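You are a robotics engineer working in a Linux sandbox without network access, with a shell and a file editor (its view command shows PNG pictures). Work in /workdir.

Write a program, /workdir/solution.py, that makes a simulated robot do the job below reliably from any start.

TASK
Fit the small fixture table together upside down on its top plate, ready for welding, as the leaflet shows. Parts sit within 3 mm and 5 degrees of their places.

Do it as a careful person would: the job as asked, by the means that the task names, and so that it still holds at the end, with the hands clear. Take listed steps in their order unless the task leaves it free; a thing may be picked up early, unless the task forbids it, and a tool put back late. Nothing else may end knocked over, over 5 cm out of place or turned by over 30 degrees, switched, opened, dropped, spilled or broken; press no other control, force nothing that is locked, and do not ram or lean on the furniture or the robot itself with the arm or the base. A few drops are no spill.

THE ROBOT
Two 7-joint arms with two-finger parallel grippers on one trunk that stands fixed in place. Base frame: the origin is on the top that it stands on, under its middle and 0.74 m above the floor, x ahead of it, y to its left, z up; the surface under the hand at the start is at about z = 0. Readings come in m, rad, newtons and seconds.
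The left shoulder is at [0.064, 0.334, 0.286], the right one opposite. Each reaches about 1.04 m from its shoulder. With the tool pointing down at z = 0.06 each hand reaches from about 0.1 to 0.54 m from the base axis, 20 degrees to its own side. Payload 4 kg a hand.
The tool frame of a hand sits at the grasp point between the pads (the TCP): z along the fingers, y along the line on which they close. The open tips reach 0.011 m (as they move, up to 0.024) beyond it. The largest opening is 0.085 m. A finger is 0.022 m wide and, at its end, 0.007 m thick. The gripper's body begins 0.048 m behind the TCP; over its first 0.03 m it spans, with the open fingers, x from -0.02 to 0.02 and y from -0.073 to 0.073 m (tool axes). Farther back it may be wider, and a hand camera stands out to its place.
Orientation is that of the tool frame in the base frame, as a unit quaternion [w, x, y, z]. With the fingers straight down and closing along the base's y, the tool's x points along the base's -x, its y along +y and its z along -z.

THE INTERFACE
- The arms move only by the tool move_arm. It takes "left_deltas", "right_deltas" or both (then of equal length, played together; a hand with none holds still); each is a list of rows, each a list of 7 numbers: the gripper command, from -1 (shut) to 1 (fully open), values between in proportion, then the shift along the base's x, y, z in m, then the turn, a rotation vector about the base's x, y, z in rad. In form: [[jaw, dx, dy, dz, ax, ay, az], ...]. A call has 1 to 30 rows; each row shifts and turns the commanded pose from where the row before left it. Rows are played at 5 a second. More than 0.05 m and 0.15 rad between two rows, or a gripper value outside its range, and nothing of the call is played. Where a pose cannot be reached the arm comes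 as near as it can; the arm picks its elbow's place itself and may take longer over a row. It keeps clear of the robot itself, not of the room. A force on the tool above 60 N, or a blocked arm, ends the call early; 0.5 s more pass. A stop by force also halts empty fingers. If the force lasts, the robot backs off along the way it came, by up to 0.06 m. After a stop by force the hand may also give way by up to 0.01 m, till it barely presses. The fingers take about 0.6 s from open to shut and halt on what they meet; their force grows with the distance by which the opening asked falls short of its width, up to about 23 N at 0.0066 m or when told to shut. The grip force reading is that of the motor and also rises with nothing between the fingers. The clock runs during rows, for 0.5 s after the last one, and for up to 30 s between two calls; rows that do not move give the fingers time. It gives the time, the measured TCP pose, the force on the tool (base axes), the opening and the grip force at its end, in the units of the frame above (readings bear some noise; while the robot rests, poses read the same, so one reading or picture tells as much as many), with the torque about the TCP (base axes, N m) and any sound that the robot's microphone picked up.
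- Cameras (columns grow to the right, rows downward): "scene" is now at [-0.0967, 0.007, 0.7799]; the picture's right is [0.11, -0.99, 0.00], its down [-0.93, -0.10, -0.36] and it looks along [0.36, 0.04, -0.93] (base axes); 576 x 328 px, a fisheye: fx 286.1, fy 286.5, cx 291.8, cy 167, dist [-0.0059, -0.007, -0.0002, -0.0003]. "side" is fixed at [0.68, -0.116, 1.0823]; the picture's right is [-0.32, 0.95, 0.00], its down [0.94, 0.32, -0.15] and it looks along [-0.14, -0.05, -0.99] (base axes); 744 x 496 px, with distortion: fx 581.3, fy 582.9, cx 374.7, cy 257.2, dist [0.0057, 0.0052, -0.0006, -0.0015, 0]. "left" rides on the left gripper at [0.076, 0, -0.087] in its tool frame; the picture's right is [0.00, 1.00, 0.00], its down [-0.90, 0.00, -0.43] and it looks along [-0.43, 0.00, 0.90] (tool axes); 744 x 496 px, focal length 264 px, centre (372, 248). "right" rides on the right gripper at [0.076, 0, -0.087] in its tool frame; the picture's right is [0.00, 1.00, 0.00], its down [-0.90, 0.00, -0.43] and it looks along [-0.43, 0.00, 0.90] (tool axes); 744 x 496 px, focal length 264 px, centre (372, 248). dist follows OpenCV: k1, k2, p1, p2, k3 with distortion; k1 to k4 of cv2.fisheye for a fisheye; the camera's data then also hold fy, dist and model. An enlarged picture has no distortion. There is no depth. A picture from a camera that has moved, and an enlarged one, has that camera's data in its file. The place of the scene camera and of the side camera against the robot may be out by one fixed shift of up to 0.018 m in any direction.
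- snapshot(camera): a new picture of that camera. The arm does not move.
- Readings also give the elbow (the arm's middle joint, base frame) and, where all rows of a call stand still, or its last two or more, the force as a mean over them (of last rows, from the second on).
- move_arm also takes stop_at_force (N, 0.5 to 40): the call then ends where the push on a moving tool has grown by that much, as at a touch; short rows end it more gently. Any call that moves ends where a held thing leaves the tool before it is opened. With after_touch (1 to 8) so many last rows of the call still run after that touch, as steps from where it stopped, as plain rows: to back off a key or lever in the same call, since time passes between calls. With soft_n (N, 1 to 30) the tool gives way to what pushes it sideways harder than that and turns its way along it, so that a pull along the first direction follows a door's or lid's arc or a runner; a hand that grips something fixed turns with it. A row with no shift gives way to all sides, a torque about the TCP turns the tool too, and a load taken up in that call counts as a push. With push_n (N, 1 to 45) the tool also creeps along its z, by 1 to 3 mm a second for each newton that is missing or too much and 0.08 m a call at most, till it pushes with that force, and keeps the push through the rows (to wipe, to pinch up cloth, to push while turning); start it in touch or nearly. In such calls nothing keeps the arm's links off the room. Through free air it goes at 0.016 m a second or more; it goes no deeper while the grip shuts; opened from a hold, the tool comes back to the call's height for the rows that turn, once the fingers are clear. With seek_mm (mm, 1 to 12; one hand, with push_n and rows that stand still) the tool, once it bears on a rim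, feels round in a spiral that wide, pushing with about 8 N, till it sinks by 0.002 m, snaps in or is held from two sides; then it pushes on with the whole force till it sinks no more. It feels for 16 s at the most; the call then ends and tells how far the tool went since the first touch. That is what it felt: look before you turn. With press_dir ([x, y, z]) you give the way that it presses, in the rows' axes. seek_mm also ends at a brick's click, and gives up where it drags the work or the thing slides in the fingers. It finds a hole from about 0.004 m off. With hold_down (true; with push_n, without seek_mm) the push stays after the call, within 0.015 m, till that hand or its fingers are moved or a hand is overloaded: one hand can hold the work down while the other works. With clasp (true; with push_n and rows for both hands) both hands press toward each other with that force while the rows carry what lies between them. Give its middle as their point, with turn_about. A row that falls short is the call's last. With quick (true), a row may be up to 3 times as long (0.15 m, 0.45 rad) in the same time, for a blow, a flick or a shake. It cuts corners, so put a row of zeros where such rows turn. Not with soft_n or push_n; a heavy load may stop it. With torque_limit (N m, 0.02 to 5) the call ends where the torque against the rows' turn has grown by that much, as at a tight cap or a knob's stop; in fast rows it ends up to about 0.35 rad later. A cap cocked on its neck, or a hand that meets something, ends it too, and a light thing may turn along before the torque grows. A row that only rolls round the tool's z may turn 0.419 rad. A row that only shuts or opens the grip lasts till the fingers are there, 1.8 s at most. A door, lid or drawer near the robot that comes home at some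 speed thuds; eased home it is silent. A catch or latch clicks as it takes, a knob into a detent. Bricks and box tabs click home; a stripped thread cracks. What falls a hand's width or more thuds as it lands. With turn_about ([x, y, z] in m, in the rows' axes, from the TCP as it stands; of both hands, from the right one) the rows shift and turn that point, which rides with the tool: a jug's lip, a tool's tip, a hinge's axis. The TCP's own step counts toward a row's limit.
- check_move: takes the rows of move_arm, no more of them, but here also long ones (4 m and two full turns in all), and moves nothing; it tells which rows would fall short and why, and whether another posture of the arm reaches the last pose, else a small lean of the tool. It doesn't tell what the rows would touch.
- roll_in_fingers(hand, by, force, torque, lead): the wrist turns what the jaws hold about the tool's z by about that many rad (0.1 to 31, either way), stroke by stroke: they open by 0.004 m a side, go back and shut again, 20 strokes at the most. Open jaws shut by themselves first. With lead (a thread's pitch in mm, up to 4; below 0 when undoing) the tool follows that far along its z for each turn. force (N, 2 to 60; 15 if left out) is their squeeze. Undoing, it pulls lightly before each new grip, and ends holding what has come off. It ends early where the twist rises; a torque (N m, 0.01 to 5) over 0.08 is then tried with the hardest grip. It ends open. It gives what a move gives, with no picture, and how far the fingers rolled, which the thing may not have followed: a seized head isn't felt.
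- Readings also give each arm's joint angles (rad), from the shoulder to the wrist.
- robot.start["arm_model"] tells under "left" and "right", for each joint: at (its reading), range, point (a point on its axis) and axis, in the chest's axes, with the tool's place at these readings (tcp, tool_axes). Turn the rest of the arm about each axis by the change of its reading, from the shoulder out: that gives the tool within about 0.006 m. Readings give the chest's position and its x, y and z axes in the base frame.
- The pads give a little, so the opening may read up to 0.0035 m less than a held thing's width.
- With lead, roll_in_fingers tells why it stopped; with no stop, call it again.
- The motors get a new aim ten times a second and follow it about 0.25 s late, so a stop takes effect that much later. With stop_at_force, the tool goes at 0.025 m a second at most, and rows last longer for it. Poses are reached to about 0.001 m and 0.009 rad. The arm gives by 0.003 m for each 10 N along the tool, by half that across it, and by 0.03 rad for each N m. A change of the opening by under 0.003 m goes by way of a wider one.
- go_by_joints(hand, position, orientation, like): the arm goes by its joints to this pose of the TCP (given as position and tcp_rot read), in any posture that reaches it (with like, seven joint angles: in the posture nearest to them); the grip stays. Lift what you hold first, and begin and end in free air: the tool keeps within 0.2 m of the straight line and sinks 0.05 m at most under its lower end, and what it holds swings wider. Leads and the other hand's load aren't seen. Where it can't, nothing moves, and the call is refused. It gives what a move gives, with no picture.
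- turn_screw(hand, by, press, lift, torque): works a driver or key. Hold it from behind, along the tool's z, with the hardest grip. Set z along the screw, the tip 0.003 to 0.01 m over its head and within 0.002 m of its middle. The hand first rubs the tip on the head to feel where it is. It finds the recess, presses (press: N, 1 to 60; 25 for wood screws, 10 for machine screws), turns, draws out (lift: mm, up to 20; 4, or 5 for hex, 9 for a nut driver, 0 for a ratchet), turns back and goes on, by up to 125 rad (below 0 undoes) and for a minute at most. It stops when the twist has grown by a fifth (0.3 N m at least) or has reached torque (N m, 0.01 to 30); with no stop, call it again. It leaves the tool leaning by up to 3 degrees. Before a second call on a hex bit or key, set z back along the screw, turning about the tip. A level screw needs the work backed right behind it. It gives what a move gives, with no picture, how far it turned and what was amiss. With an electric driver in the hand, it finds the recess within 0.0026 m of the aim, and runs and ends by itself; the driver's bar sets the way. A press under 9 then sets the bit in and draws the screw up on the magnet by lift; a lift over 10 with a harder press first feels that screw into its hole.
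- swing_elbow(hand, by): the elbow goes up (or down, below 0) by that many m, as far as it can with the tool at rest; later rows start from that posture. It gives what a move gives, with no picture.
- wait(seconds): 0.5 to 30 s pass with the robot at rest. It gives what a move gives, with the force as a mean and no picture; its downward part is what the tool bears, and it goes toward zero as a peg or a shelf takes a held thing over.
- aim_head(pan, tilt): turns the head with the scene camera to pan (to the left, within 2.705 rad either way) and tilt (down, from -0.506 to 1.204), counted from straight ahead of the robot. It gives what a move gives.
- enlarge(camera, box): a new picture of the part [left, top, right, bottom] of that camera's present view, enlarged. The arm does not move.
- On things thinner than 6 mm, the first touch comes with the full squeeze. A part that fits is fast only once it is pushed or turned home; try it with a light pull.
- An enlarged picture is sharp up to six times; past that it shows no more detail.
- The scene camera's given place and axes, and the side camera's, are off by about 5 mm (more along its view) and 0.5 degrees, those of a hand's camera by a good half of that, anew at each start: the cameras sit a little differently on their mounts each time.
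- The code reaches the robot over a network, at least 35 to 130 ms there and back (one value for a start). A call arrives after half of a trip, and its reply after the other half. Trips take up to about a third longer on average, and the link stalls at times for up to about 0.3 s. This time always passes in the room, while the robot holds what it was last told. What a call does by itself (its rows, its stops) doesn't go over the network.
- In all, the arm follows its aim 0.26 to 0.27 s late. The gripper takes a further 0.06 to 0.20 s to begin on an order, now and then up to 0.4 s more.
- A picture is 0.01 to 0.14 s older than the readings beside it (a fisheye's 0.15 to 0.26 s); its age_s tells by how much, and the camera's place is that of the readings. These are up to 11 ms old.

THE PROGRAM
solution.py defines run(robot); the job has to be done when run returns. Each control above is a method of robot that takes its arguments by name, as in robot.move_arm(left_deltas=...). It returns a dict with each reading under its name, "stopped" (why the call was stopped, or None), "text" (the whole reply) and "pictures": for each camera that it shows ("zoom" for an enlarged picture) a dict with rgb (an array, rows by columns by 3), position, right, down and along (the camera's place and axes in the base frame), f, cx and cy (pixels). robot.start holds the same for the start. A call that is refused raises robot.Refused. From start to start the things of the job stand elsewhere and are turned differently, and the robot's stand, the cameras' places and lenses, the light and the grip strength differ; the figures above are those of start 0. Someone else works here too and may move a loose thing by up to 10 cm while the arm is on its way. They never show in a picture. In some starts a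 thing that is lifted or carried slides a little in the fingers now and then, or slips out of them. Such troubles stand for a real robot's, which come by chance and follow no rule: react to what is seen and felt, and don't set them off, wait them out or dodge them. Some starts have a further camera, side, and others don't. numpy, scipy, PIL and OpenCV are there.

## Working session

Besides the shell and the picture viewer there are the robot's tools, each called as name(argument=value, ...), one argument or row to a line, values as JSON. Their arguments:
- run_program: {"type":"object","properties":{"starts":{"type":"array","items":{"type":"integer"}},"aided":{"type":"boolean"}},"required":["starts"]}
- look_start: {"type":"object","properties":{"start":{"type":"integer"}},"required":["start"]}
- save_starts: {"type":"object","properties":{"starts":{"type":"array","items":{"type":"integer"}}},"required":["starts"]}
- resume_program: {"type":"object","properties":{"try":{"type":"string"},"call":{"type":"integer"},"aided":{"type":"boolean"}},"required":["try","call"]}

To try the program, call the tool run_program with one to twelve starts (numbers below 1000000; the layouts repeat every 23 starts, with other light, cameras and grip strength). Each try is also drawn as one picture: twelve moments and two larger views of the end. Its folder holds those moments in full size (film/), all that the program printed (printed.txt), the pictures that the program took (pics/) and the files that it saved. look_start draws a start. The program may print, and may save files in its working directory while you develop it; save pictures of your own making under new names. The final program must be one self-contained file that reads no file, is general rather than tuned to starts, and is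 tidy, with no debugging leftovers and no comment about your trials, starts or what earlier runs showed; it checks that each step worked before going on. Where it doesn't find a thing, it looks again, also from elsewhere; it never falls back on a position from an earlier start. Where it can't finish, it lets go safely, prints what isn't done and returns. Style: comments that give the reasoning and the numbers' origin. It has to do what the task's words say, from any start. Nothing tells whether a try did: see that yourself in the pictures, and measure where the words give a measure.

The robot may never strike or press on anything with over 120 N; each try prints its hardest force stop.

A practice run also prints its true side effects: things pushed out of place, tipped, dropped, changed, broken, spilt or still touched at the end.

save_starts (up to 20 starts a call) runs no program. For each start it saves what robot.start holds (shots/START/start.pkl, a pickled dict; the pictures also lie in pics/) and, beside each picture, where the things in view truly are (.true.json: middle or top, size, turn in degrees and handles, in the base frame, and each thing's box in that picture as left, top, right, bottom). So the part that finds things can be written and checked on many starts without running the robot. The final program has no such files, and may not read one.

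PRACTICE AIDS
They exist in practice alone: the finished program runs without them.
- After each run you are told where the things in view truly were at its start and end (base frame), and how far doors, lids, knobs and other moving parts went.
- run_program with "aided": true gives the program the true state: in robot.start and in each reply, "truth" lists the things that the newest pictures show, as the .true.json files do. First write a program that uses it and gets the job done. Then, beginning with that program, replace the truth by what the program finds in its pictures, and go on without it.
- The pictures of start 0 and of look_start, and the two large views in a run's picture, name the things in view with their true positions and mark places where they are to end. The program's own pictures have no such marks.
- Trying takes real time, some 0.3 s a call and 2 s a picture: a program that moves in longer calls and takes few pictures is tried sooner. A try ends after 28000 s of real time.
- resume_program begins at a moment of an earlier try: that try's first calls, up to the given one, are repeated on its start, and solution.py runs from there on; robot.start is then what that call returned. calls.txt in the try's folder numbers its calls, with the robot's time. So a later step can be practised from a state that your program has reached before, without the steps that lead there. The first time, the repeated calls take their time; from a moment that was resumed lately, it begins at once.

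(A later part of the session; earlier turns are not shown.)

```bash
cd /workdir; cat dev/s/10_geom.py dev/s/20_vision.py
```

```text
import functools
import itertools
from collections import namedtuple

import cv2
import numpy as np
from scipy.ndimage import gaussian_filter1d, map_coordinates
from scipy.optimize import minimize
from scipy.spatial.transform import Rotation

# ---------------------------------------------------------------- poses

UP = np.array([0.0, 0.0, 1.0])


def unit(v):
    v = np.asarray(v, float)
    return v / (np.linalg.norm(v, axis=-1, keepdims=True) + 1e-12)


def turn(v):
    return cv2.Rodrigues(np.array(v, float))[0]


def rotvec(R):
    return Rotation.from_matrix(R).as_rotvec()


def wrap(angle):
    return (angle + np.pi) % (2 * np.pi) - np.pi


def heading(angle):
    return np.array([np.cos(angle), np.sin(angle), 0.0])


def bearing(v):
    return np.arctan2(v[1], v[0])


def at_height(p, z):
    return np.array([p[0], p[1], z])


class Pose:
    """A place p and axes R (columns); a @ b chains two poses, a(points) maps points."""

    def __init__(self, p=(0, 0, 0), R=np.eye(3)):
        self.p, self.R = np.array(p, float), np.array(R, float)

    def __matmul__(self, other):
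        return Pose(self(other.p), self.R @ other.R)

    def __call__(self, points):
        return np.asarray(points) @ self.R.T + self.p

    def __add__(self, shift):
        return Pose(self.p + shift, self.R)

    def inverse(self):
        return Pose(-self.p @ self.R, self.R.T)

    def nudged(self, x):
        """Shifted by x[:3] and turned by x[3:], both in its own axes."""
        return self @ Pose(x[:3], turn(x[3:]))


def level(p, yaw):
    return Pose(p, turn(yaw * UP))


def rolled(angle, about_z=0.0):
    """A turn about the line along x at that height."""
    return Pose(about_z * UP, turn((angle, 0, 0))) @ Pose(-about_z * UP)


ENDWISE = (Pose(), level((0, 0, 0), np.pi))     # every part is the same when turned end for end


# ---------------------------------------------------------------- the parts

class Shape:
    """A solid made of boxes (x0, x1, y0, y1, z0, z1), with points along its edges.

    Own axes: x along the part, y through it, z up as it is to stand; origin in its middle.
    """

    def __init__(self, name, colour, boxes):
        self.name, self.colour = name, colour
        self.boxes = np.array(boxes, float).reshape(-1, 3, 2)
        self.low, self.high = self.boxes[..., 0].min(0), self.boxes[..., 1].max(0)
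        self.corners = np.array([corner for box in self.boxes for corner in itertools.product(*box)])
        rows = []
        for box, axis in itertools.product(self.boxes, range(3)):
            i, j = (axis + 1) % 3, (axis + 2) % 3
            count = max(3, round(np.ptp(box[axis]) / 0.005))
            for a, b, t in itertools.product((0, 1), (0, 1), (np.arange(count) + 0.5) / count):
                point = np.empty(3)
                point[[axis, i, j]] = box[axis, 0] + t * np.ptp(box[axis]), box[i, a], box[j, b]
                rows.append((point, (2 * a - 1) * np.eye(3)[i], (2 * b - 1) * np.eye(3)[j]))
        rows = np.array(rows)
        # Where another box carries one of the two faces on, the edge is only a seam.
        step = 1e-4 * (rows[:, 1] - rows[:, 2])
        real = (self.distance(rows[:, 0] + step) > 0) & (self.distance(rows[:, 0] - step) > 0)
        self.edges = rows[real]         # point, and the normals of the two faces that meet there
        self.skin = rows[real, 0]

    def distance(self, points):
        gap = np.maximum(self.boxes[..., 0] - points[:, None], points[:, None] - self.boxes[..., 1])
        return np.linalg.norm(np.maximum(gap, 0), axis=2).min(1)


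def rib_shape(name, length, tab_at, notches_at, notched_top):
    """4 mm sheet, 36 mm high on two tabs of 22 x 4 mm; notches of 5 x 18 mm."""
    cuts = sorted([-length / 2, length / 2]
                  + [s * n + d for n in notches_at for s in (-1, 1) for d in (-0.0025, 0.0025)])
    plain, notched = ((-0.016, 0.002), (0.002, 0.02))[::1 if notched_top else -1]
    outline = ([(cuts[0], cuts[-1], *plain)] + [(a, b, *notched) for a, b in zip(cuts[::2], cuts[1::2])]
               + [(s * tab_at - 0.011, s * tab_at + 0.011, -0.02, -0.016) for s in (-1, 1)])
    shape = Shape(name, 'steel', [(a, b, -0.002, 0.002, c, d) for a, b, c, d in outline])
    # The mouth of each notch is chamfered by 2 mm, so its corners lie that far off.
    x, _, z = shape.edges[:, 0].T
    off = x - np.sign(x) * np.where(np.abs(x) < np.mean(notches_at), *notches_at)
    depth = np.abs(z - (0.02 if notched_top else -0.016))
    mouth = np.abs(off) < 0.0046 - np.minimum(depth, 0.0022)
    corner = mouth & (depth < 1e-6) & (np.abs(shape.edges[:, 1:, 0]).sum(1) > 0)
    shape.edges[corner, 0, 0] += 0.002 * np.sign(off[corner])
    shape.edges = shape.edges[corner | ~mouth]
    return shape


LONG_AT = (0.0565, 0.092)       # inner and outer long ribs, from the plate's middle
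SHORT_AT = (0.1015, 0.137)      # inner and outer short ribs
LONG = rib_shape('long rib', 0.296, 0.060, SHORT_AT, True)
SHORT = rib_shape('short rib', 0.206, 0.026, LONG_AT, False)
FRAME = Shape('leg frame', 'red', [(-0.0971, 0.0971, -0.015, 0.015, 0.0275, 0.0575)]
              + [(s * 0.07425 - 0.015, s * 0.07425 + 0.015, -0.015, 0.015, -0.0575, 0.0275) for s in (-1, 1)])


def plate_shape():
    """Only the top face's rims: slots of 23 x 5 mm for the tabs, and eight holes of 16 mm."""
    shape = Shape('plate', 'steel', [(-0.15, 0.15, -0.105, 0.105, -0.0025, 0.0025)])
    rows = [row for row in shape.edges if row[1:, 2].sum() > 0]
    slots = ([(0.060, y, 0.0115, 0.0025) for y in LONG_AT] + [(x, 0.026, 0.0025, 0.0115) for x in SHORT_AT])
    for signs in itertools.product((-1, 1), (-1, 1), (1,)):
        for (x, y, a, b), side in itertools.product(slots, (-1, 1)):
            for t in np.linspace(-1, 1, 9 if a > b else 3)[1:-1]:
                rows.append(np.array([(x + t * a, y + side * b, 0.0025), UP, (0, -side, 0)]) * signs)
            for t in np.linspace(-1, 1, 9 if b > a else 3)[1:-1]:
                rows.append(np.array([(x + side * a, y + t * b, 0.0025), UP, (-side, 0, 0)]) * signs)
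        for x, angle in itertools.product((0.025, 0.075), np.arange(20) * np.pi / 10):
            rows.append(np.array([0.008 * heading(angle) + (x, 0.025, 0.0025), UP, -heading(angle)]) * signs)
    shape.edges = np.array(rows)
    return shape


def rack_shape(comb_at):
    """Two combs, 18 mm high and with four slots 45 mm apart, joined by two low rails."""
    teeth = [(-0.0865, -0.0705), (-0.0645, -0.0255), (-0.0195, 0.0195), (0.0255, 0.0645), (0.0705, 0.0865)]
    return Shape('rack', 'brown',
                 [(x - 0.006, x + 0.006, *tooth, 0, COMB_TOP) for x in (-comb_at, comb_at) for tooth in teeth]
                 + [(-comb_at, comb_at, y - 0.006, y + 0.006, 0, 0.008) for y in (-0.0805, 0.0805)])


def tip_length(width):
    """How far the fingertips reach beyond the TCP: 24 mm shut, 11 mm open, along an arc."""
    return 0.024 - 0.013 * (width / 0.085) ** 2


@functools.cache
def hand_shape(width):
    """The hand in tool axes at that opening: pads, their two links, body, camera and wrist."""
    half, body = width / 2, 0.066 + 0.007 * width / 0.085
    finger = [(0.011, half + 0.007, -0.012, tip_length(width)), (0.014, half + 0.016, -0.03, -0.012),
              (0.018, min(body, half + 0.04), -0.048, -0.03)]
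    return Shape('hand', 'black',
                 [(-x, x, *sorted((s * half, s * y)), a, b) for x, y, a, b in finger for s in (-1, 1)]
                 + [(-0.02, 0.02, -body, body, -0.078, -0.048), (0.02, 0.11, -0.03, 0.03, -0.12, -0.07),
                    (-0.045, 0.045, -0.045, 0.045, -0.36, -0.078)])


COMB_TOP = 0.018
SLOTS = 0.045 * np.array([-1.5, -0.5, 0.5, 1.5])
PLATE = plate_shape()
RACK = {LONG: rack_shape(0.0885), SHORT: rack_shape(0.074)}
# The leaflet is an A3 sheet that leans on an easel: its corners, and a stack of boxes round both.
SHEET = ((-0.21, -0.082, 0), (0.21, -0.082, 0), (0.21, 0.053, 0.265), (-0.21, 0.053, 0.265))
LEAFLET = Shape('leaflet', 'steel', [(-0.21, 0.21, -0.097 + 0.135 * t, 0.097 - 0.04 * t, 0.265 * t, 0.265 * t + 0.0166)
                                     for t in np.arange(16) / 16])
COLUMN = Shape('column', 'white', [(-0.047, 0.047, -0.047, 0.047, 0, 0.33)])    # under a shoulder
POST = Shape('post', 'black', [(-0.018, 0.018, -0.018, 0.018, 0, 0.7)])         # under the head


class Thing:
    """A shape at a pose in the base frame."""

    def __init__(self, shape, pose):
        self.shape, self.pose = shape, pose

    def points(self):
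        return self.pose(self.shape.skin)

    def bounds(self):
        corners = self.pose(self.shape.corners)
        return corners.min(0), corners.max(0)

    def gap(self, other, enough=0.03):
        """The least distance between the two things, if it is less than enough."""
        for a, b in ((self, other), (other, self)):
            into, low, high = a.pose.inverse() @ b.pose, a.shape.low - enough, a.shape.high + enough
            corners = into(b.shape.corners)
            if (corners.min(0) > high).any() or (corners.max(0) < low).any():
                break
            points = into(b.shape.skin)
            enough = a.shape.distance(points[((points > low) & (points < high)).all(1)]).min(initial=enough)
        return enough

    def hides(self, eye, points):
        """Which of the points it hides from the eye (rays against its boxes)."""
        into = self.pose.inverse()
        start = into(points)
        ray = into(eye) - start
        ray[np.abs(ray) < 1e-9] = 1e-9
        cross = (self.shape.boxes - start[:, None, :, None]) / ray[:, None, :, None]
        enter, leave = cross.min(3).max(2), cross.max(3).min(2)
        return ((enter < leave) & (leave > 0) & (enter < 1)).any(1)


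def in_line(a, b, within):
    """Whether two long things at these poses would take up the same ground."""
    along, across = b.R[:, 0] @ (a.p - b.p), np.cross(b.R[:, 0], a.p - b.p)[2]
    return abs(along) < 0.1 and abs(across) < within and abs(a.R[:, 0] @ b.R[:, 0]) > 0.95
# ---------------------------------------------------------------- seeing

Match = namedtuple('Match', 'overall lengthwise cross')


def ramp(value, low, high):
    return np.clip((value - low) / (high - low), 0, 1)


class View:
    """One picture without distortion: its camera, and how much each pixel looks like a part."""

    def __init__(self, picture, correction=np.zeros(6), opening=None):
        axes = np.column_stack([picture['right'], picture['down'], picture['along']])
        self.given = Pose(picture['position'], Rotation.from_matrix(axes).as_matrix())
        self.camera = self.given.nudged(correction)
        self.f = picture['f']
        self.centre = np.array([picture['cx'], picture['cy']]) - 0.5    # pixels counted at their middles
        # The cameras' colour casts differ, so each picture is balanced to make the bench's wood
        # (its commonest warm colour) come out as 160 : 133 : 94. Steel is then grey or bluish.
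        rgb = picture['rgb'].astype(np.float32) + 6
        r, g, b = rgb.reshape(-1, 3).T
        wood = (r > 1.3 * b) & (r * b < 1.02 * g * g) & (g > 60)
        if wood.mean() > 0.03:
            rgb *= np.float32((160, 133, 94) / np.median(rgb.reshape(-1, 3)[wood], axis=0))
        r, g, b = np.log(cv2.GaussianBlur(rgb, (0, 0), 0.6)).transpose(2, 0, 1)
        self.rgb = rgb
        self.mask = {'steel': ramp(r - b, 0.42, 0.16), 'red': ramp(r - g - 0.6 * (g - b), 0.15, 0.38)}
        self.wood = np.uint8((np.abs(r - b - 0.56) < 0.16) & (np.abs(r - g - 0.2) < 0.09) & (g > np.log(50)))
        self.clear = np.ones(r.shape, np.uint8)
        if opening is not None:
            self.blank_fingers(opening)

    def blank_fingers(self, opening):
        """The gripper's outline in its own camera, as tangents from the optical axis."""
        inner = opening / 2 / 0.125
        finger = [(inner - 0.015, 0.06), (inner + 0.13, 0.06), (inner + 0.24, 0.28), (inner + 0.47, 0.28),
                  (inner + 1.3, 0.85), (inner + 1.3, 1.1), (-0.1, 1.1), (-0.1, 0.68), (inner - 0.015, 0.68)]
        for side in (-1, 1):
            cv2.fillPoly(self.clear, [np.int32(self.centre + self.f * np.array(finger) * (side, 1))], 0)

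    def project(self, points, camera=None):
        x = (camera or self.camera).inverse()(points)
        return self.centre + self.f * x[..., :2] / np.maximum(x[..., 2:], 1e-3)

    def read(self, layer, pixels, outside=0.0):
        return map_coordinates(layer, [pixels[..., 1], pixels[..., 0]], output=np.float32, order=1, cval=outside)

    def shows(self, points):
        return self.read(self.clear, self.project(points)) > 0.99

    def outline(self, thing, others, creases=False):
        """The thing's edge points in sight (own axes); for each the outward normal in the picture,
        whether it is on the rim of the thing's image, and whether its edge runs lengthwise."""
        shape, eye = thing.shape, thing.pose.inverse()(self.camera.p)
        point, first, second = shape.edges.transpose(1, 0, 2)
        sight, along = eye - point, np.cross(first, second)
        facing = np.array([(sight * first).sum(1) > 0, (sight * second).sum(1) > 0])
        rim = facing[0] != facing[1]
        out = unit(np.cross(along, sight))
        out *= np.sign((out * (first + second)).sum(1, keepdims=True))
        world = thing.pose(point + 3e-4 * (first + second))
        # Edges on the bench are left out: their shadows would shift them.
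        use = (rim | (creases & facing.all(0))) & (world[:, 2] > 0.002) & self.shows(world)
        for other in [thing, *others]:
            use[use] = ~other.hides(self.camera.p, world[use])
        if shape is FRAME:
            # The tubes' long corners are rounded to 3 mm; the outline runs inside the sharp corner.
            rounded = np.abs(np.where(point[:, 2] > 0.027, along[:, 0], along[:, 2]))
            point = point + 0.003 * rounded[:, None] * (out - first - second)
        point, along, out = point[use], along[use], out[use]
        pixel = self.project(thing.pose(point))
        normal = unit(self.project(thing.pose(point + 1e-4 * along)) - pixel)[:, ::-1] * (-1, 1)
        normal *= np.sign(((self.project(thing.pose(point + 1e-4 * out)) - pixel) * normal).sum(1, keepdims=True))
        return point, normal, rim[use], np.abs(along[:, 0]) > 0.7

    def seek(self, thing, point, normal, rim, reach):
        """Seeks each edge point within reach (m) across its edge; gives the pixels, and which were found."""
        pixel, mask = self.project(thing.pose(point)), self.mask[thing.shape.colour]
        span = max(1.5, reach * self.f / np.linalg.norm(self.camera.p - thing.pose.p))
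        steps = np.arange(-round(2 * span) - 6, round(2 * span) + 7) / 2
        probes = (pixel[:, None, None] + steps[:, None, None] * normal[:, None, None]
                  + np.array([-1, 0, 1])[:, None] * (normal[:, ::-1] * (-1, 1))[:, None, None])

        def slope(layer, blur):
            return gaussian_filter1d(self.read(layer, probes, np.nan).mean(2), blur, 1, order=1, mode='nearest')

        strength = np.nan_to_num(np.sqrt(sum(slope(self.rgb[..., c], 1.3) ** 2 for c in range(3))))
        # Of the peaks, prefer a near one, and on a rim one where the part's colour ends.
        leaving = np.nan_to_num(-slope(mask, 2.5)) * 7 * rim[:, None]
        peak = (strength >= np.roll(strength, 1, 1)) & (strength > np.roll(strength, -1, 1)) & (np.abs(steps) <= span)
        merit = peak * np.sqrt(strength) * np.maximum(0, 0.3 + leaving) * np.exp(-0.5 * (steps / span) ** 2)
        best, rows = np.clip(merit.argmax(1), 1, len(steps) - 2), np.arange(len(point))
        before, top, after = (strength[rows, best + k] for k in (-1, 0, 1))
        shift = steps[best] + 0.25 * (before - after) / np.minimum(before - 2 * top + after, -1e-6)
        pixel = pixel + shift[:, None] * normal
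        return pixel, (merit.max(1, initial=0) > 0) & (top > 3) & (self.read(mask, pixel - 1.2 * normal) > 0.4)

    def cover(self, thing):
        """The pixels that the thing covers, and two more all round."""
        layer = np.zeros(self.clear.shape, np.uint8)
        for box in thing.pose(thing.shape.corners).reshape(-1, 8, 3):
            if self.camera.inverse()(box)[:, 2].min() > 0.02:
                cv2.fillConvexPoly(layer, cv2.convexHull(np.int32(np.round(self.project(box)))), 1)
        return cv2.dilate(layer, np.ones((5, 5))) > 0

    def unexplained(self, shape, known):
        """How much each pixel looks like a part of that shape that is not among the known things."""
        layer = self.mask[shape.colour].copy()
        r, g, b = np.log(cv2.GaussianBlur(self.rgb, (0, 0), 0.6)).transpose(2, 0, 1)
        if shape is SHORT:
            layer *= ramp(b - r, 0.12, 0.28)        # blued steel; the plate and the long ribs are grey
        for thing in known:
            cover = self.cover(thing)
            if thing.shape is PLATE and shape is LONG and cover.any():
                # Lit alike, a long rib is about twice as bright as the plate round it.
                ground = cv2.medianBlur(np.uint8(40 * np.where(cover, g, np.median(g[cover]))), 81) / 40
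                layer[cover] *= ramp(g - ground, 0.12, 0.35)[cover]
            elif thing.shape in (shape, LEAFLET, COLUMN) or (thing.shape is SHORT and shape is LONG):
                layer[cover] = np.minimum(layer[cover], 0.3)
        return np.where(self.clear, layer, 0.3)

    def bars(self, shape, height, around, radius, count, layer=None):
        """Rough poses of the shape's main bar, lying level at that height near a point.

        The picture is laid flat at that height and turned in steps; a bar has the part's colour
        along its core, and not on its flanks nor past its ends. A rib's flanks are taken halfway
        to its neighbours in the rack, 45 mm away.
        """
        core, flank = {PLATE: (0.095, 0.118), FRAME: (0.011, 0.034)}.get(shape, (0.001, 0.0225))
        cell = 0.004 if shape is PLATE else 0.002
        half = round((radius + shape.high[0] + 0.03) / cell)
        axis = np.arange(-half, half + 1) * cell
        grid = np.stack([*np.meshgrid(around[0] + axis, around[1] + axis), np.full((len(axis),) * 2, height)], -1)
        layer = np.where(self.clear, self.mask[shape.colour], 0.4) if layer is None else layer
        flat = self.read(layer, self.project(grid), 0.4)
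        length, width, aside = (round(v / cell) for v in (shape.high[0] - 0.004, core, flank))
        beyond, too_far, hits = round((shape.high[0] + 0.022) / cell), np.hypot(axis, axis[:, None]) > radius, []
        for yaw in np.radians(np.arange(0, 180, 1.5)):
            turned = cv2.warpAffine(flat, cv2.getRotationMatrix2D((half, half), np.degrees(yaw), 1), flat.shape)
            body, strip, end = (cv2.blur(turned, (2 * a + 1, 2 * b + 1))
                                for a, b in ((length, width), (length, 1), (3, max(1, width))))
            score = (body - 0.35 * (np.roll(strip, aside, 0) + np.roll(strip, -aside, 0))
                     - 0.15 * (np.roll(end, beyond, 1) + np.roll(end, -beyond, 1)))
            score[too_far] = 0
            for row, col in np.argwhere((score > 0.35) & (score == cv2.dilate(score, np.ones((9, 25))))):
                hits.append((score[row, col], yaw, axis[col], axis[row]))
        poses = []
        for _, yaw, x, y in sorted(hits, reverse=True)[:100 * count]:
            pose = level(at_height(around, height), yaw) @ Pose((x, y, 0))
            if len(poses) < count and not any(in_line(pose, other, 0.02) for other in poses):
                poses.append(pose)
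        return poses


def slide(thing, views, others, reach):
    """Shifts the thing lengthwise to where its ends and notches best part its colour from the rest."""
    shifts = np.arange(-reach, reach, 0.0005)
    score = -np.abs(shifts)
    for view in views:
        point, normal, rim, lengthwise = view.outline(thing, others)
        pixel = view.project(thing.pose(point[~lengthwise] + shifts[:, None, None] * (1, 0, 0)))
        for side in (-1, 1):
            score -= side * view.read(view.mask[thing.shape.colour], pixel + 2 * side * normal[~lengthwise], 0.5).sum(1)
    thing.pose = thing.pose @ Pose((shifts[score.argmax()], 0, 0))


def fit(thing, views, others, give, reach=0.004, calibrate=False):
    """Moves the thing till its edges lie on those in the views.

    give: how far its pose may be off (shifts and turns in its own axes). With calibrate, the
    common error of the views' camera mount is solved for as well and put into the views.
    Returns the shares of its edges that lie within a pixel of those seen.
    """
    start, x = thing.pose, np.zeros(12 if calibrate else 6)
    spread = np.r_[give, [0.005] * 3, [0.01] * 3][:len(x)]      # the mount: as stated for the robot
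    for span in (reach, reach / 2, reach / 4, 0, 0):
        seen, lengthwise, hit = [], [], []
        for view in views:
            point, normal, rim, runs = view.outline(thing, others, span == 0 and thing.shape in (LONG, SHORT))
            pixel, found = view.seek(thing, point, normal, rim, span)
            seen.append((view, point[found], pixel[found], normal[found]))
            lengthwise += list(runs)
            hit += list(found)

        def misses(x):
            pose = start.nudged(x[:6])
            return np.concatenate([((view.project(pose(point), view.given.nudged(x[6:]) if calibrate else None)
                                     - pixel) * normal).sum(1) for view, point, pixel, normal in seen])

        # Robust weights, scaled to the span: a miss of a third of it counts half.
        scale = max(0.4, span * views[0].f / np.linalg.norm(views[0].camera.p - start.p) / 3)
        for _ in range(4):
            miss = misses(x)
            slopes = np.column_stack([(misses(x + 1e-6 * e) - miss) / 1e-6 for e in np.eye(len(x))])
            weighted = slopes.T / (scale ** 2 + miss ** 2) / 4      # neighbouring points err together
            x -= np.linalg.solve(weighted @ slopes + np.diag(spread ** -2.0), weighted @ miss + x / spread ** 2)
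        thing.pose = start.nudged(x[:6])
        if calibrate:
            for view in views:
                view.camera = view.given.nudged(x[6:])
    thing.error = np.sqrt(np.diag(np.linalg.inv(weighted @ slopes + np.diag(spread ** -2.0))))[:6]
    lengthwise, hit = np.array(lengthwise, bool), np.array(hit, bool)
    hit[hit.copy()] = np.abs(misses(x)) < 1
    return Match(*(some.sum() / max(least, len(some)) for some, least in ((hit, 20), (hit[lengthwise], 20), (hit[~lengthwise], 6))))


def centre_line(views, layers, pose, shape):
    """The straight line near a rough level pose along which all views have the most of their layers."""
    stations, top = np.linspace(-0.85, 0.85, 13), 0.15 if shape is FRAME else 0.075
    across, heights = np.linspace(-0.03, 0.03, 21), np.linspace(0, top, 26)
    grid = level(at_height(pose.p, 0), bearing(pose.R[:, 0]))(
        np.stack(np.meshgrid(stations * shape.high[0], across, heights, indexing='ij'), -1))
    volume = sum(view.read(cv2.GaussianBlur(layer, (0, 0), 0.01 * view.f / np.linalg.norm(view.camera.p - pose.p)),
                           view.project(grid), 0.3) for view, layer in zip(views, layers))
    a, h, b, k = np.indices(volume.shape[1:] * 2).reshape(4, -1)        # both ends' cells
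    total = sum(cut[np.int32(a + t * (b - a) + 0.5), np.int32(h + t * (k - h) + 0.5)]
                for t, cut in zip(np.linspace(0, 1, len(stations)), volume))
    best = total.argmax()
    first, last = grid[0, a[best], h[best]], grid[-1, b[best], k[best]]
    along = unit(last - first)
    side = unit(np.cross(UP, along))
    return Pose((first + last) / 2, np.column_stack([along, side, np.cross(along, side)]))
```

```bash
cd /workdir; cat dev/s/30_arm.py dev/s/40_plan.py
```

```text
# ---------------------------------------------------------------- the arm

# The hand camera's mount, from the robot's description: place, then right, down and along.
CAMERA = Pose((0.076, 0, -0.087), np.array([(0, 1, 0), (-0.9028, 0, -0.4301), (-0.4301, 0, 0.9028)]).T)
UPPER, FORE, WRIST = 0.4209, 0.3144, 0.3095     # upper arm, forearm, and wrist's centre to TCP
SPAN = (0.267, 0.721)       # shoulder to wrist with the elbow a little inside its limits
BEND = 1.9                  # the same for the angle between forearm and hand
TWIST = 2.0                 # hand's turn from the arm's plane that leaves the last joint room to spare
SHUT, OPEN = -1.0, 1.0


def jaw_for(width):
    return width / 0.0425 - 1


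def down(yaw, lean=0.0):
    """Fingers down with the camera's side toward yaw; lean swings the tips toward that side."""
    c, s = np.cos(yaw), np.sin(yaw)
    return np.array([[c, s, 0], [s, -c, 0], [0, 0, -1.0]]) @ turn((0, lean, 0))


def yaw_of(R):
    """The yaw from which the least tilt leads to this hand orientation."""
    return np.arctan2(R[0, 1] + R[1, 0], R[0, 0] - R[1, 1])


class Arm:
    """Moves one hand by absolute poses, and keeps track of the pose last commanded (aim)."""

    def __init__(self, robot, side):
        self.robot, self.side = robot, side
        model = robot.start['arm_model'][side]
        chest = Pose(robot.start['chest position'], np.transpose(robot.start['chest axes']))
        self.zero, self.limits = np.array(model['at']), np.transpose(model['range'])
        self.points, self.axes = chest(model['point']), unit(np.array(model['axis']) @ chest.R.T)
        self.tool = chest @ Pose(model['tcp'], Rotation.from_matrix(np.transpose(model['tool_axes'])).as_matrix())
        self.shoulder = at_height(self.points[0], self.points[1, 2])
        self.jaw, self.correction = OPEN, np.zeros(6)
        self.take(robot.start)
        self.aim = self.pose

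    def take(self, reply):
        w, x, y, z = reply[self.side + '_tcp_rot']
        self.pose = Pose(reply[self.side + '_position'], Rotation.from_quat([x, y, z, w]).as_matrix())
        self.opening, self.stopped = reply[self.side + '_opening'], reply.get('stopped')

    def view(self):
        self.robot.wait(seconds=0.5)        # a picture is older than its camera's data: let the arm settle
        picture = self.robot.snapshot(camera=self.side)['pictures'][self.side]
        return View(picture, self.correction, self.opening)

    # -- postures

    def forward(self, angles):
        """The tool's pose at these joint angles, and each joint's point and axis."""
        chain, points, axes = Pose(), [], []
        for point, axis, angle in zip(self.points, self.axes, angles - self.zero):
            points.append(chain(point))
            axes.append(chain.R @ axis)
            chain = chain @ Pose(point, turn(angle * axis)) @ Pose(-point)
        return chain @ self.tool, np.array(points), np.array(axes)

    def elbow_up(self, goal):
        """Joint angles for the pose with the upper arm untwisted (damped least squares)."""
        free, solutions = [0, 1, 3, 4, 5, 6], []
        for roll in (-2, 0, 2):
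            angles = np.array([self.azimuth(goal.p) * np.sign(self.axes[0, 2]), 0.5, 0, 1.4, 0, 1.2, roll])
            for _ in range(50):
                pose, points, axes = self.forward(angles)
                miss = np.r_[goal.p - pose.p, 0.3 * rotvec(goal.R @ pose.R.T)]
                slopes = np.hstack([np.cross(axes, pose.p - points), 0.3 * axes])[free].T
                step = slopes.T @ np.linalg.solve(slopes @ slopes.T + 2e-4 * np.eye(6), miss)
                angles[free] += step / max(1, np.abs(step).max() / 0.4)
                angles = np.clip(angles, self.limits[0] + 0.02, self.limits[1] - 0.02)
            solutions.append((np.linalg.norm(miss), list(angles)))
        return min(solutions)[1]

    def by_joints(self, angles):
        pose = self.forward(np.array(angles))[0]
        x, y, z, w = Rotation.from_matrix(pose.R).as_quat().tolist()
        self.take(self.robot.go_by_joints(hand=self.side, position=pose.p.tolist(), orientation=[w, x, y, z],
                                          like=[float(a) for a in angles]))
        self.aim = self.pose

    def park(self):
        """Upper arm upright and turned a little outward: out of the head's view and of the other's way."""
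        self.by_joints([-0.15 * np.sign(self.shoulder[1] * self.axes[0, 2]), 0.02, 0, 1.0, 0, 0.7, 0])

    # -- reach

    def azimuth(self, p):
        return bearing(p - self.shoulder)

    def reaches(self, pose):
        """Whether the arm takes the pose with its elbow up and its wrist neither over nor behind the shoulder."""
        line = pose.p - WRIST * pose.R[:, 2] - self.shoulder
        span, out = np.linalg.norm(line), np.hypot(line[0], line[1])
        if not SPAN[0] <= span <= SPAN[1] or out < 0.12 or line[0] < -0.6 * out:
            return False
        slope = np.arctan2(line[2], out) - np.arccos((span ** 2 + FORE ** 2 - UPPER ** 2) / (2 * span * FORE))
        return (np.cos(slope) * heading(bearing(line)) + np.sin(slope) * UP) @ pose.R[:, 2] > np.cos(BEND)

    def twist(self, pose):
        return wrap(yaw_of(pose.R) - self.azimuth(pose((0, 0, -WRIST))))

    def within_reach(self, pose, about=None):
        """The pose, tilted about its TCP (or another point) as little as brings it within reach."""
        about = pose.p if about is None else about
        axis = unit(np.cross(UP, about - self.shoulder))
        for angle, sign in itertools.product(np.arange(0, 0.8, 0.01), (1, -1)):
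            tilted = Pose(about, turn(sign * angle * axis)) @ (pose + -about)
            if self.reaches(tilted):
                return tilted
        return pose

    def facing(self, target, yaw, lean, distance, above):
        """The hand's pose that shows the target from that distance, above the picture's middle by that tangent."""
        pose = Pose(target, down(yaw, lean)) @ Pose(-CAMERA((0, -above * distance, distance)))
        return self.within_reach(pose, target)

    # -- moves

    def move(self, poses, step=0.049, **options):
        """Straight from pose to pose in rows of at most step; tells whether it ran to the end."""
        rows = []
        for pose in poses:
            change = np.r_[pose.p - self.aim.p, rotvec(pose.R @ self.aim.R.T)]
            count = int(np.ceil(max(1, np.linalg.norm(change[:3]) / step, np.linalg.norm(change[3:]) / 0.149)))
            rows += [[float(self.jaw), *(change / count).tolist()]] * count
            self.aim = pose
        for first in range(0, len(rows), 30):
            self.take(self.robot.move_arm(**{self.side + '_deltas': rows[first:first + 30]}, **options))
            if self.stopped:
                self.aim = self.pose
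                return False
        if 'push_n' in options:         # the push moves the commanded height by itself
            self.aim = Pose(at_height(self.aim.p, self.pose.p[2]), self.aim.R)
        return True

    def grip(self, jaw):
        self.jaw = jaw
        self.move([self.aim])

    def feel(self, pose, force=5):
        """Goes slowly toward the pose; tells whether it touched something on the way."""
        return not self.move([pose], step=0.005, stop_at_force=force)

    def own_up(self):
        """Takes the measured pose as the commanded one, so that the next move makes up for the
        difference. Only after a slow move: a fast one leaves a lag that goes by itself."""
        self.aim = self.pose

    def legs(self, goal, height, via):
        """Lists of poses: up to the height, across (turning over the point via, if given), down to the goal.

        The yaw is counted from the arm's plane, so the hand never turns through its last joint's stop.
        """
        def state(pose):
            yaw, azimuth = yaw_of(pose.R), self.azimuth(pose((0, 0, -WRIST)))
            return np.r_[pose.p, azimuth + wrap(yaw - azimuth), rotvec(down(yaw).T @ pose.R)]

        first, last = state(self.aim), state(goal)
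        way = [first, first.copy(), last.copy(), last]
        for middle in way[1:3]:
            middle[2] = max(middle[2], height)
        if via is not None:
            way[2:2] = [np.r_[via[:2], height, yaw, (first[4:] + last[4:]) / 2] for yaw in (first[3], last[3])]
        legs = []
        for a, b in zip(way, way[1:]):
            count = np.ceil(max(np.linalg.norm(b[:3] - a[:3]) / 0.044, np.linalg.norm(b[3:] - a[3:]) / 0.13, 1))
            legs.append([self.within_reach(Pose(x[:3], down(x[3]) @ turn(x[4:])))
                         for x in np.linspace(a, b, 3 * int(count) + 1)])
        return legs

    def follow(self, legs):
        """Every third pose makes a row. Each leg's first row stands still, so that no corner is cut."""
        return self.move([pose for leg in legs if not np.allclose(leg[0].p, leg[-1].p) or not np.allclose(leg[0].R, leg[-1].R)
                          for pose in leg[::3]][1:] or [self.aim])

    def astray(self):
        return (np.linalg.norm(self.pose.p - self.aim.p) > 0.012
                or np.linalg.norm(rotvec(self.pose.R @ self.aim.R.T)) > 0.08)
# ---------------------------------------------------------------- planning

# The leaflet's steps 2 to 6: each part's place in the plate's axes. Seated ribs have their tabs
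# 4 mm deep in the 5 mm plate; the frames stand on it, between the inner and the outer short rib.
PLACES = ([(LONG, level((0, s * y, 0.0185), 0)) for y in LONG_AT for s in (-1, 1)]
          + [(SHORT, level((s * x, 0, 0.0185), np.pi / 2)) for x in SHORT_AT for s in (-1, 1)]
          + [(FRAME, level((s * np.mean(SHORT_AT), 0, 0.06), np.pi / 2)) for s in (-1, 1)])
STANDS = {LONG: 0.024, SHORT: 0.024, FRAME: 0.0575}     # height of the middle, in a rack or on the bench
MIDDLE = {LONG: 0.002, SHORT: 0.002, FRAME: 0.0425}     # the middle of the bar that is gripped, in own axes
# The TCP in the part's axes: 31 mm of a rib and all of a frame's bar lie between the pads. On ribs
# it is 8 mm toward the camera, whose weight then rests on the part's middle.
GRIP = {LONG: (0.008, 0, 0.013), SHORT: (0.008, 0, 0.013), FRAME: (0, 0, 0.0455)}
WIDE = {LONG: 0.021, SHORT: 0.021, FRAME: 0.051}        # opening to come down over a part
SLACK = 0.035       # a part that slides farther than this in the fingers has left them
RUN_UP = 0.045      # the last of the way to a grip goes straight along the fingers
# What the hand fills above a rib while it takes or fits it, in the rib's axes.
HEADROOM = Shape('headroom', None, [(-0.05, 0.05, -0.068, 0.068, 0.06, 0.2)])

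# pose: the part as it will lie between the pads; tool: the TCP in its axes; start: the TCP before
# the fingers shut, with the opening width; upright: whether it is a grip from the part's top.
Grip = namedtuple('Grip', 'cost pose tool start width upright')
Plan = namedtuple('Plan', 'part grip goal')


class Scene:
    """What is known of the bench, and the choice of grips, ways and places on it."""

    def __init__(self, arm, plate):
        self.arm, self.plate = arm, plate
        self.loose, self.fitted = [], {}        # parts yet to fit; parts fitted, by their index in PLACES
        self.racks = {}
        self.fixed = [Thing(COLUMN, Pose(arm.shoulder * (1, s, 0))) for s in (-1, 1)] + [Thing(POST, Pose())]
        self.ground = []                        # the views that show where the bench is bare

    def parts(self, shape=None):
        return [part for part in (*self.loose, *self.fitted.values()) if shape in (None, part.shape)]

    def things(self, *but):
        return [thing for thing in (self.plate, *self.parts(), *self.racks.values(), *self.fixed) if thing not in but]

    def missing(self, shape):
        return sum(kind is shape for kind, _ in PLACES) - len(self.parts(shape))

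    def forget(self, part):
        self.loose = [other for other in self.loose if other is not part]
        self.fitted = {index: other for index, other in self.fitted.items() if other is not part}

    def place(self, index):
        return self.plate.pose @ PLACES[index][1]

    def slots(self, shape):
        return [self.racks[shape].pose @ Pose((0, y, STANDS[shape])) for y in SLOTS]

    def stands(self, part):
        """Whether a frame stands on the bench, or a rib in its rack (where it has 9 degrees of play)."""
        if abs(part.pose.p[2] - STANDS[part.shape]) > 0.002 or abs(part.pose.R[2, 0]) > 0.02 or part.pose.R[2, 2] < 0.975:
            return False
        return part.shape is FRAME or any(in_line(part.pose, slot, 0.006) for slot in self.slots(part.shape))

    def room(self, thing, *but, enough=0.03):
        """The least gap between the thing and all else. Tall things get 4 mm more: they meet the
        hand's body and wrist, whose places are less sure than the fingers'."""
        return min(thing.bounds()[0][2], *(thing.gap(other, enough + 0.004) - 0.004 * (other.shape in (FRAME, LEAFLET))
                                           for other in self.things(*but)))

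    # -- ways

    def route(self, goal, load, floor):
        """The lowest way for the hand that passes everything by 10 mm; failing that, the roomiest.

        load is the held part in tool axes, or None. It is taken to hang as low as a slide could leave it,
        and may be turned over the plate, where its ends have the most room.
        """
        arm, hand = self.arm, hand_shape(round(max(self.arm.opening, 0.0425 * (self.arm.jaw + 1)), 3))
        vias = [None]
        if load and abs(wrap(yaw_of(goal.R) - yaw_of(arm.aim.R))) > 0.3:
            vias += [self.plate.pose((0, y, 0)) for y in (0, -0.03, 0.03)]
        best, found = 0.001, None
        for height, via in itertools.product(np.arange(max(floor, min(arm.aim.p[2], goal.p[2])), 0.45, 0.015), vias):
            legs, gap = arm.legs(goal, height, via), 0.01
            for pose in itertools.chain(*legs[1:-1]):
                movers = [Thing(hand, pose)] + ([Thing(load.shape, pose @ load.pose + (0.01 - SLACK) * UP)] if load else [])
                gap = min(gap, *(self.room(mover, enough=0.01) for mover in movers))
                if gap <= best:
                    break
            else:
                best, found = gap + 1e-4, legs
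                if best > 0.01:
                    break
        return found

    # -- grips

    def top_grips(self, part):
        """Grips on the two faces, from the top edge.

        A lean in the part's plane keeps the pads flat on it and brings near and far places within reach.
        A rib may also be tipped by the shutting fingers: within its play if it stands in the rack, and by
        up to 40 degrees if it lies with its top edge free, so that one finger gets under it.
        """
        shape, pose, pivot = part.shape, part.pose, -0.016
        leans, tips = np.arange(-0.4, 0.41, 0.05), [0]
        if shape is not FRAME and self.stands(part):
            pivot = COMB_TOP - 0.003 - STANDS[shape]
            pose, tips = level(pose((0, 0, pivot)), bearing(pose.R[:, 0])) + -pivot * UP, np.arange(-0.15, 0.151, 0.01)
        elif shape is not FRAME:
            leans, tips = leans[::2], np.arange(-0.7, 0.71, 0.1)
        for end, lean, tip in itertools.product(ENDWISE, leans, tips):
            tipped = pose @ end @ rolled(tip, pivot)
            # A steep scoop is 6 mm shallower, or the lower finger would meet the bench under the rack.
            tool = Pose(GRIP[shape], down(0, lean)) + 0.006 * (abs(tip) > 0.45) * UP
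            width = round(WIDE[shape] + 0.013 * abs(tip), 3)
            edge = (tipped.inverse() @ part.pose)((0, 0, shape.high[2]))[1]
            aside = np.sign(edge) * max(0, abs(edge) - (width / 2 - shape.high[1] - 0.002))
            cost = 2 * abs(lean) + 10 * abs(tip) + 20 * max(0, abs(tip) - 0.12) * (pivot > -0.016)
            yield Grip(cost, tipped, tool, tipped @ (tool + (0, aside, 0)), width, True)

    def side_grips(self, part):
        """Grips across the bar of a part that lies on its side; on a rib only the fingertips get hold."""
        shape = part.shape
        if shape is FRAME:
            width, bite, tips, shifts = WIDE[FRAME], 0.025, [0], (0, -0.025, 0.025)
        else:       # the shifts stay clear of the tabs
            width, bite, tips, shifts = 0.044, 0.002, (0, -0.1, 0.1, -0.2, 0.2), (0, -0.03, 0.03) if shape is LONG else (0,)
        for end, lean, tip, shift in itertools.product(ENDWISE, np.arange(-0.3, 0.31, 0.1), tips, shifts):
            tipped = part.pose @ end @ rolled(tip, MIDDLE[shape])
            side = np.sign(tipped.R[2, 1])
            tool = Pose((shift, side * (shape.high[1] - bite + tip_length(width)), MIDDLE[shape]),
                        turn((-side * np.pi / 2, 0, 0)) @ down(0, lean))
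            yield Grip(6 * abs(lean) + 10 * abs(tip) + 40 * abs(shift), tipped, tool, tipped @ tool, width, False)

    def plan(self, part, grips, goals, *but):
        """The first of the goals that one of the grips can take the part to, with the easiest such grip."""
        arm = self.arm
        grips = [grip for grip in grips if grip.start.R[2, 2] < -0.56       # at most 56 degrees from upright
                 and all(map(arm.reaches, (grip.start, grip.pose @ grip.tool + 0.02 * UP)))]

        @functools.cache
        def roomy(k):
            hand, start = hand_shape(grips[k].width), grips[k].start
            return all(Thing(hand, pose).gap(part, 0.002) > 0.001 and self.room(Thing(hand, pose), part, *but, enough=0.002) > 0.0012
                       for pose in (start @ Pose(-back * UP) for back in np.linspace(0, RUN_UP, 4)))

        for goal in goals if any(map(roomy, np.argsort([grip.cost for grip in grips]))) else ():
            options = []
            for (k, grip), end in itertools.product(enumerate(grips), ENDWISE):
                put = goal @ end @ grip.tool
                if put.R[2, 2] < 0.05 and arm.reaches(put) and arm.reaches(put + 0.04 * UP):
                    twists = np.abs([arm.twist(grip.start), arm.twist(put), arm.twist(Pose(put.p, grip.start.R))])
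                    options.append((grip.cost + 0.1 * twists.sum() + 5 * max(0, twists.max() - TWIST), k, goal @ end))
            for _, k, end in sorted(options, key=lambda option: option[0]):
                hand = hand_shape(grips[k].width)
                if roomy(k) and all(self.room(Thing(hand, end @ grips[k].tool @ Pose(-back * UP)), part, *but, enough=0.002) > 0.0012
                                    for back in (0, RUN_UP)):
                    return Plan(part, grips[k], end)
        return None

    # -- places

    def open_to(self, part, pose, *but):
        """Whether no other loose part lies at that pose or over it."""
        return all(Thing(part.shape, pose + rise * UP).gap(other, 0.002) > 0.001
                   for other in self.loose if other not in (part, *but) for rise in (0, 0.02, 0.04, 0.06))

    def in_the_way(self, frame, margin):
        """Whether the frame is where the hand will be for one of the ribs that are left."""
        poses = [self.place(index) for index, (shape, _) in enumerate(PLACES) if index not in self.fitted and shape is not FRAME]
        poses += [part.pose for part in self.loose if part.shape is not FRAME]
        return any(Thing(HEADROOM, pose).gap(frame) < margin for pose in poses)

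    def spots(self, frame, *but):
        """Poses in which the frame can stand on bare bench, in nobody's way; the nearest first."""
        steps, base = np.arange(-0.45, 0.451, 0.015), bearing(self.plate.pose.R[:, 0])
        x, y, yaw = (grid.ravel() for grid in np.meshgrid(steps, steps, base + np.arange(6) * np.pi / 6))
        middle = np.column_stack([frame.pose.p[0] + x, frame.pose.p[1] + y, np.zeros(len(x))])
        along, across = (np.column_stack([np.cos(a), np.sin(a), np.zeros(len(a))]) for a in (yaw, yaw + np.pi / 2))
        keep = np.argsort(np.hypot(x, y) + 0.015 * np.abs(wrap(2 * (yaw - bearing(frame.pose.R[:, 0])))))
        for a, b in itertools.product((-0.1, -0.05, 0.05, 0.1), (-0.032, 0.032)):       # all round both feet
            points = middle[keep] + a * along[keep] + b * across[keep]
            keep = keep[np.any([view.shows(points) & (view.read(view.wood, view.project(points)) > 0.5)
                                for view in self.ground], axis=0)]
        for k in keep:
            spot = Thing(FRAME, level(middle[k] + STANDS[FRAME] * UP, yaw[k]))
            if (all(spot.gap(other) > 0.02 for other in self.things(frame, *but)) and not self.in_the_way(spot, 0.014)
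                    and self.arm.reaches(spot.pose @ Pose(GRIP[FRAME], down(0)))):
                yield spot.pose

    def beds(self, rib, goal, *but):
        """Poses in which a rib can lie flat on a rack's combs and be scooped up from there."""
        for shape, y, side in itertools.product((LONG, SHORT), (0, -0.022, 0.022, -0.04, 0.04, -0.05, 0.05, -0.06, 0.06), (-1, 1)):
            bed = Thing(rib.shape, self.racks[shape].pose @ Pose((0, y, COMB_TOP + 0.002)) @ rolled(side * np.pi / 2))
            if (all(bed.gap(other) > 0.009 for other in self.things(rib, self.racks[shape], *but))
                    and self.plan(bed, self.top_grips(bed), [goal], rib, *but)):
                yield bed.pose

    # -- what to do next

    def plan_aside(self, part):
        """A plan to get a frame onto a free spot, or a rib back into its rack."""
        if part.shape is FRAME:
            return self.plan(part, [*self.top_grips(part), *self.side_grips(part)], self.spots(part))
        return self.plan(part, self.top_grips(part), [slot for slot in self.slots(part.shape) if self.open_to(part, slot)])

    def plan_toward(self, part, goal, *but):
        """A plan to take the part to the goal, or else to where it can be gripped by its top."""
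        plan = self.open_to(part, goal, *but) and self.plan(part, self.top_grips(part), [goal], *but)
        if plan or abs(part.pose.R[2, 1]) < 0.5:
            return plan
        goals = self.spots(part, *but) if part.shape is FRAME else self.beds(part, goal, *but)
        return self.plan(part, self.side_grips(part), goals, *but)

    def next_plan(self, index):
        """The next move toward filling that place."""
        shape, goal = PLACES[index][0], self.place(index)
        frames = [part for part in self.loose if part.shape is FRAME]
        for frame in frames if shape is not FRAME else ():
            plan = (not self.stands(frame) or self.in_the_way(frame, 0.006)) and self.plan_aside(frame)
            if plan:
                return plan

        def order(part):        # uncovered parts first, of those the fallen ones, then the nearest
            line = part.pose(np.linspace(-1, 1, 60)[:, None] * (part.shape.high[0], 0, 0) + MIDDLE[shape] * UP)
            covered = any(other.hides(part.pose.p + 10 * UP, line).any() for other in self.loose if other is not part)
            return covered, self.stands(part), np.linalg.norm(part.pose.p - self.plate.pose.p)

        parts = sorted((part for part in self.loose if part.shape is shape), key=order)
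        for part in parts:
            plan = self.plan_toward(part, goal)
            if plan:
                return plan
        # A fallen part may lie too close to another for the fingers: then that one has to go first.
        movable = frames + [part for part in self.parts(shape) if part not in frames]
        for part, other in itertools.product(parts, movable):
            plan = (other is not part and part.gap(other, 0.1) < 0.1 and self.plan_toward(part, goal, other)
                    and self.plan_aside(other))
            if plan:
                return plan
        return None
```

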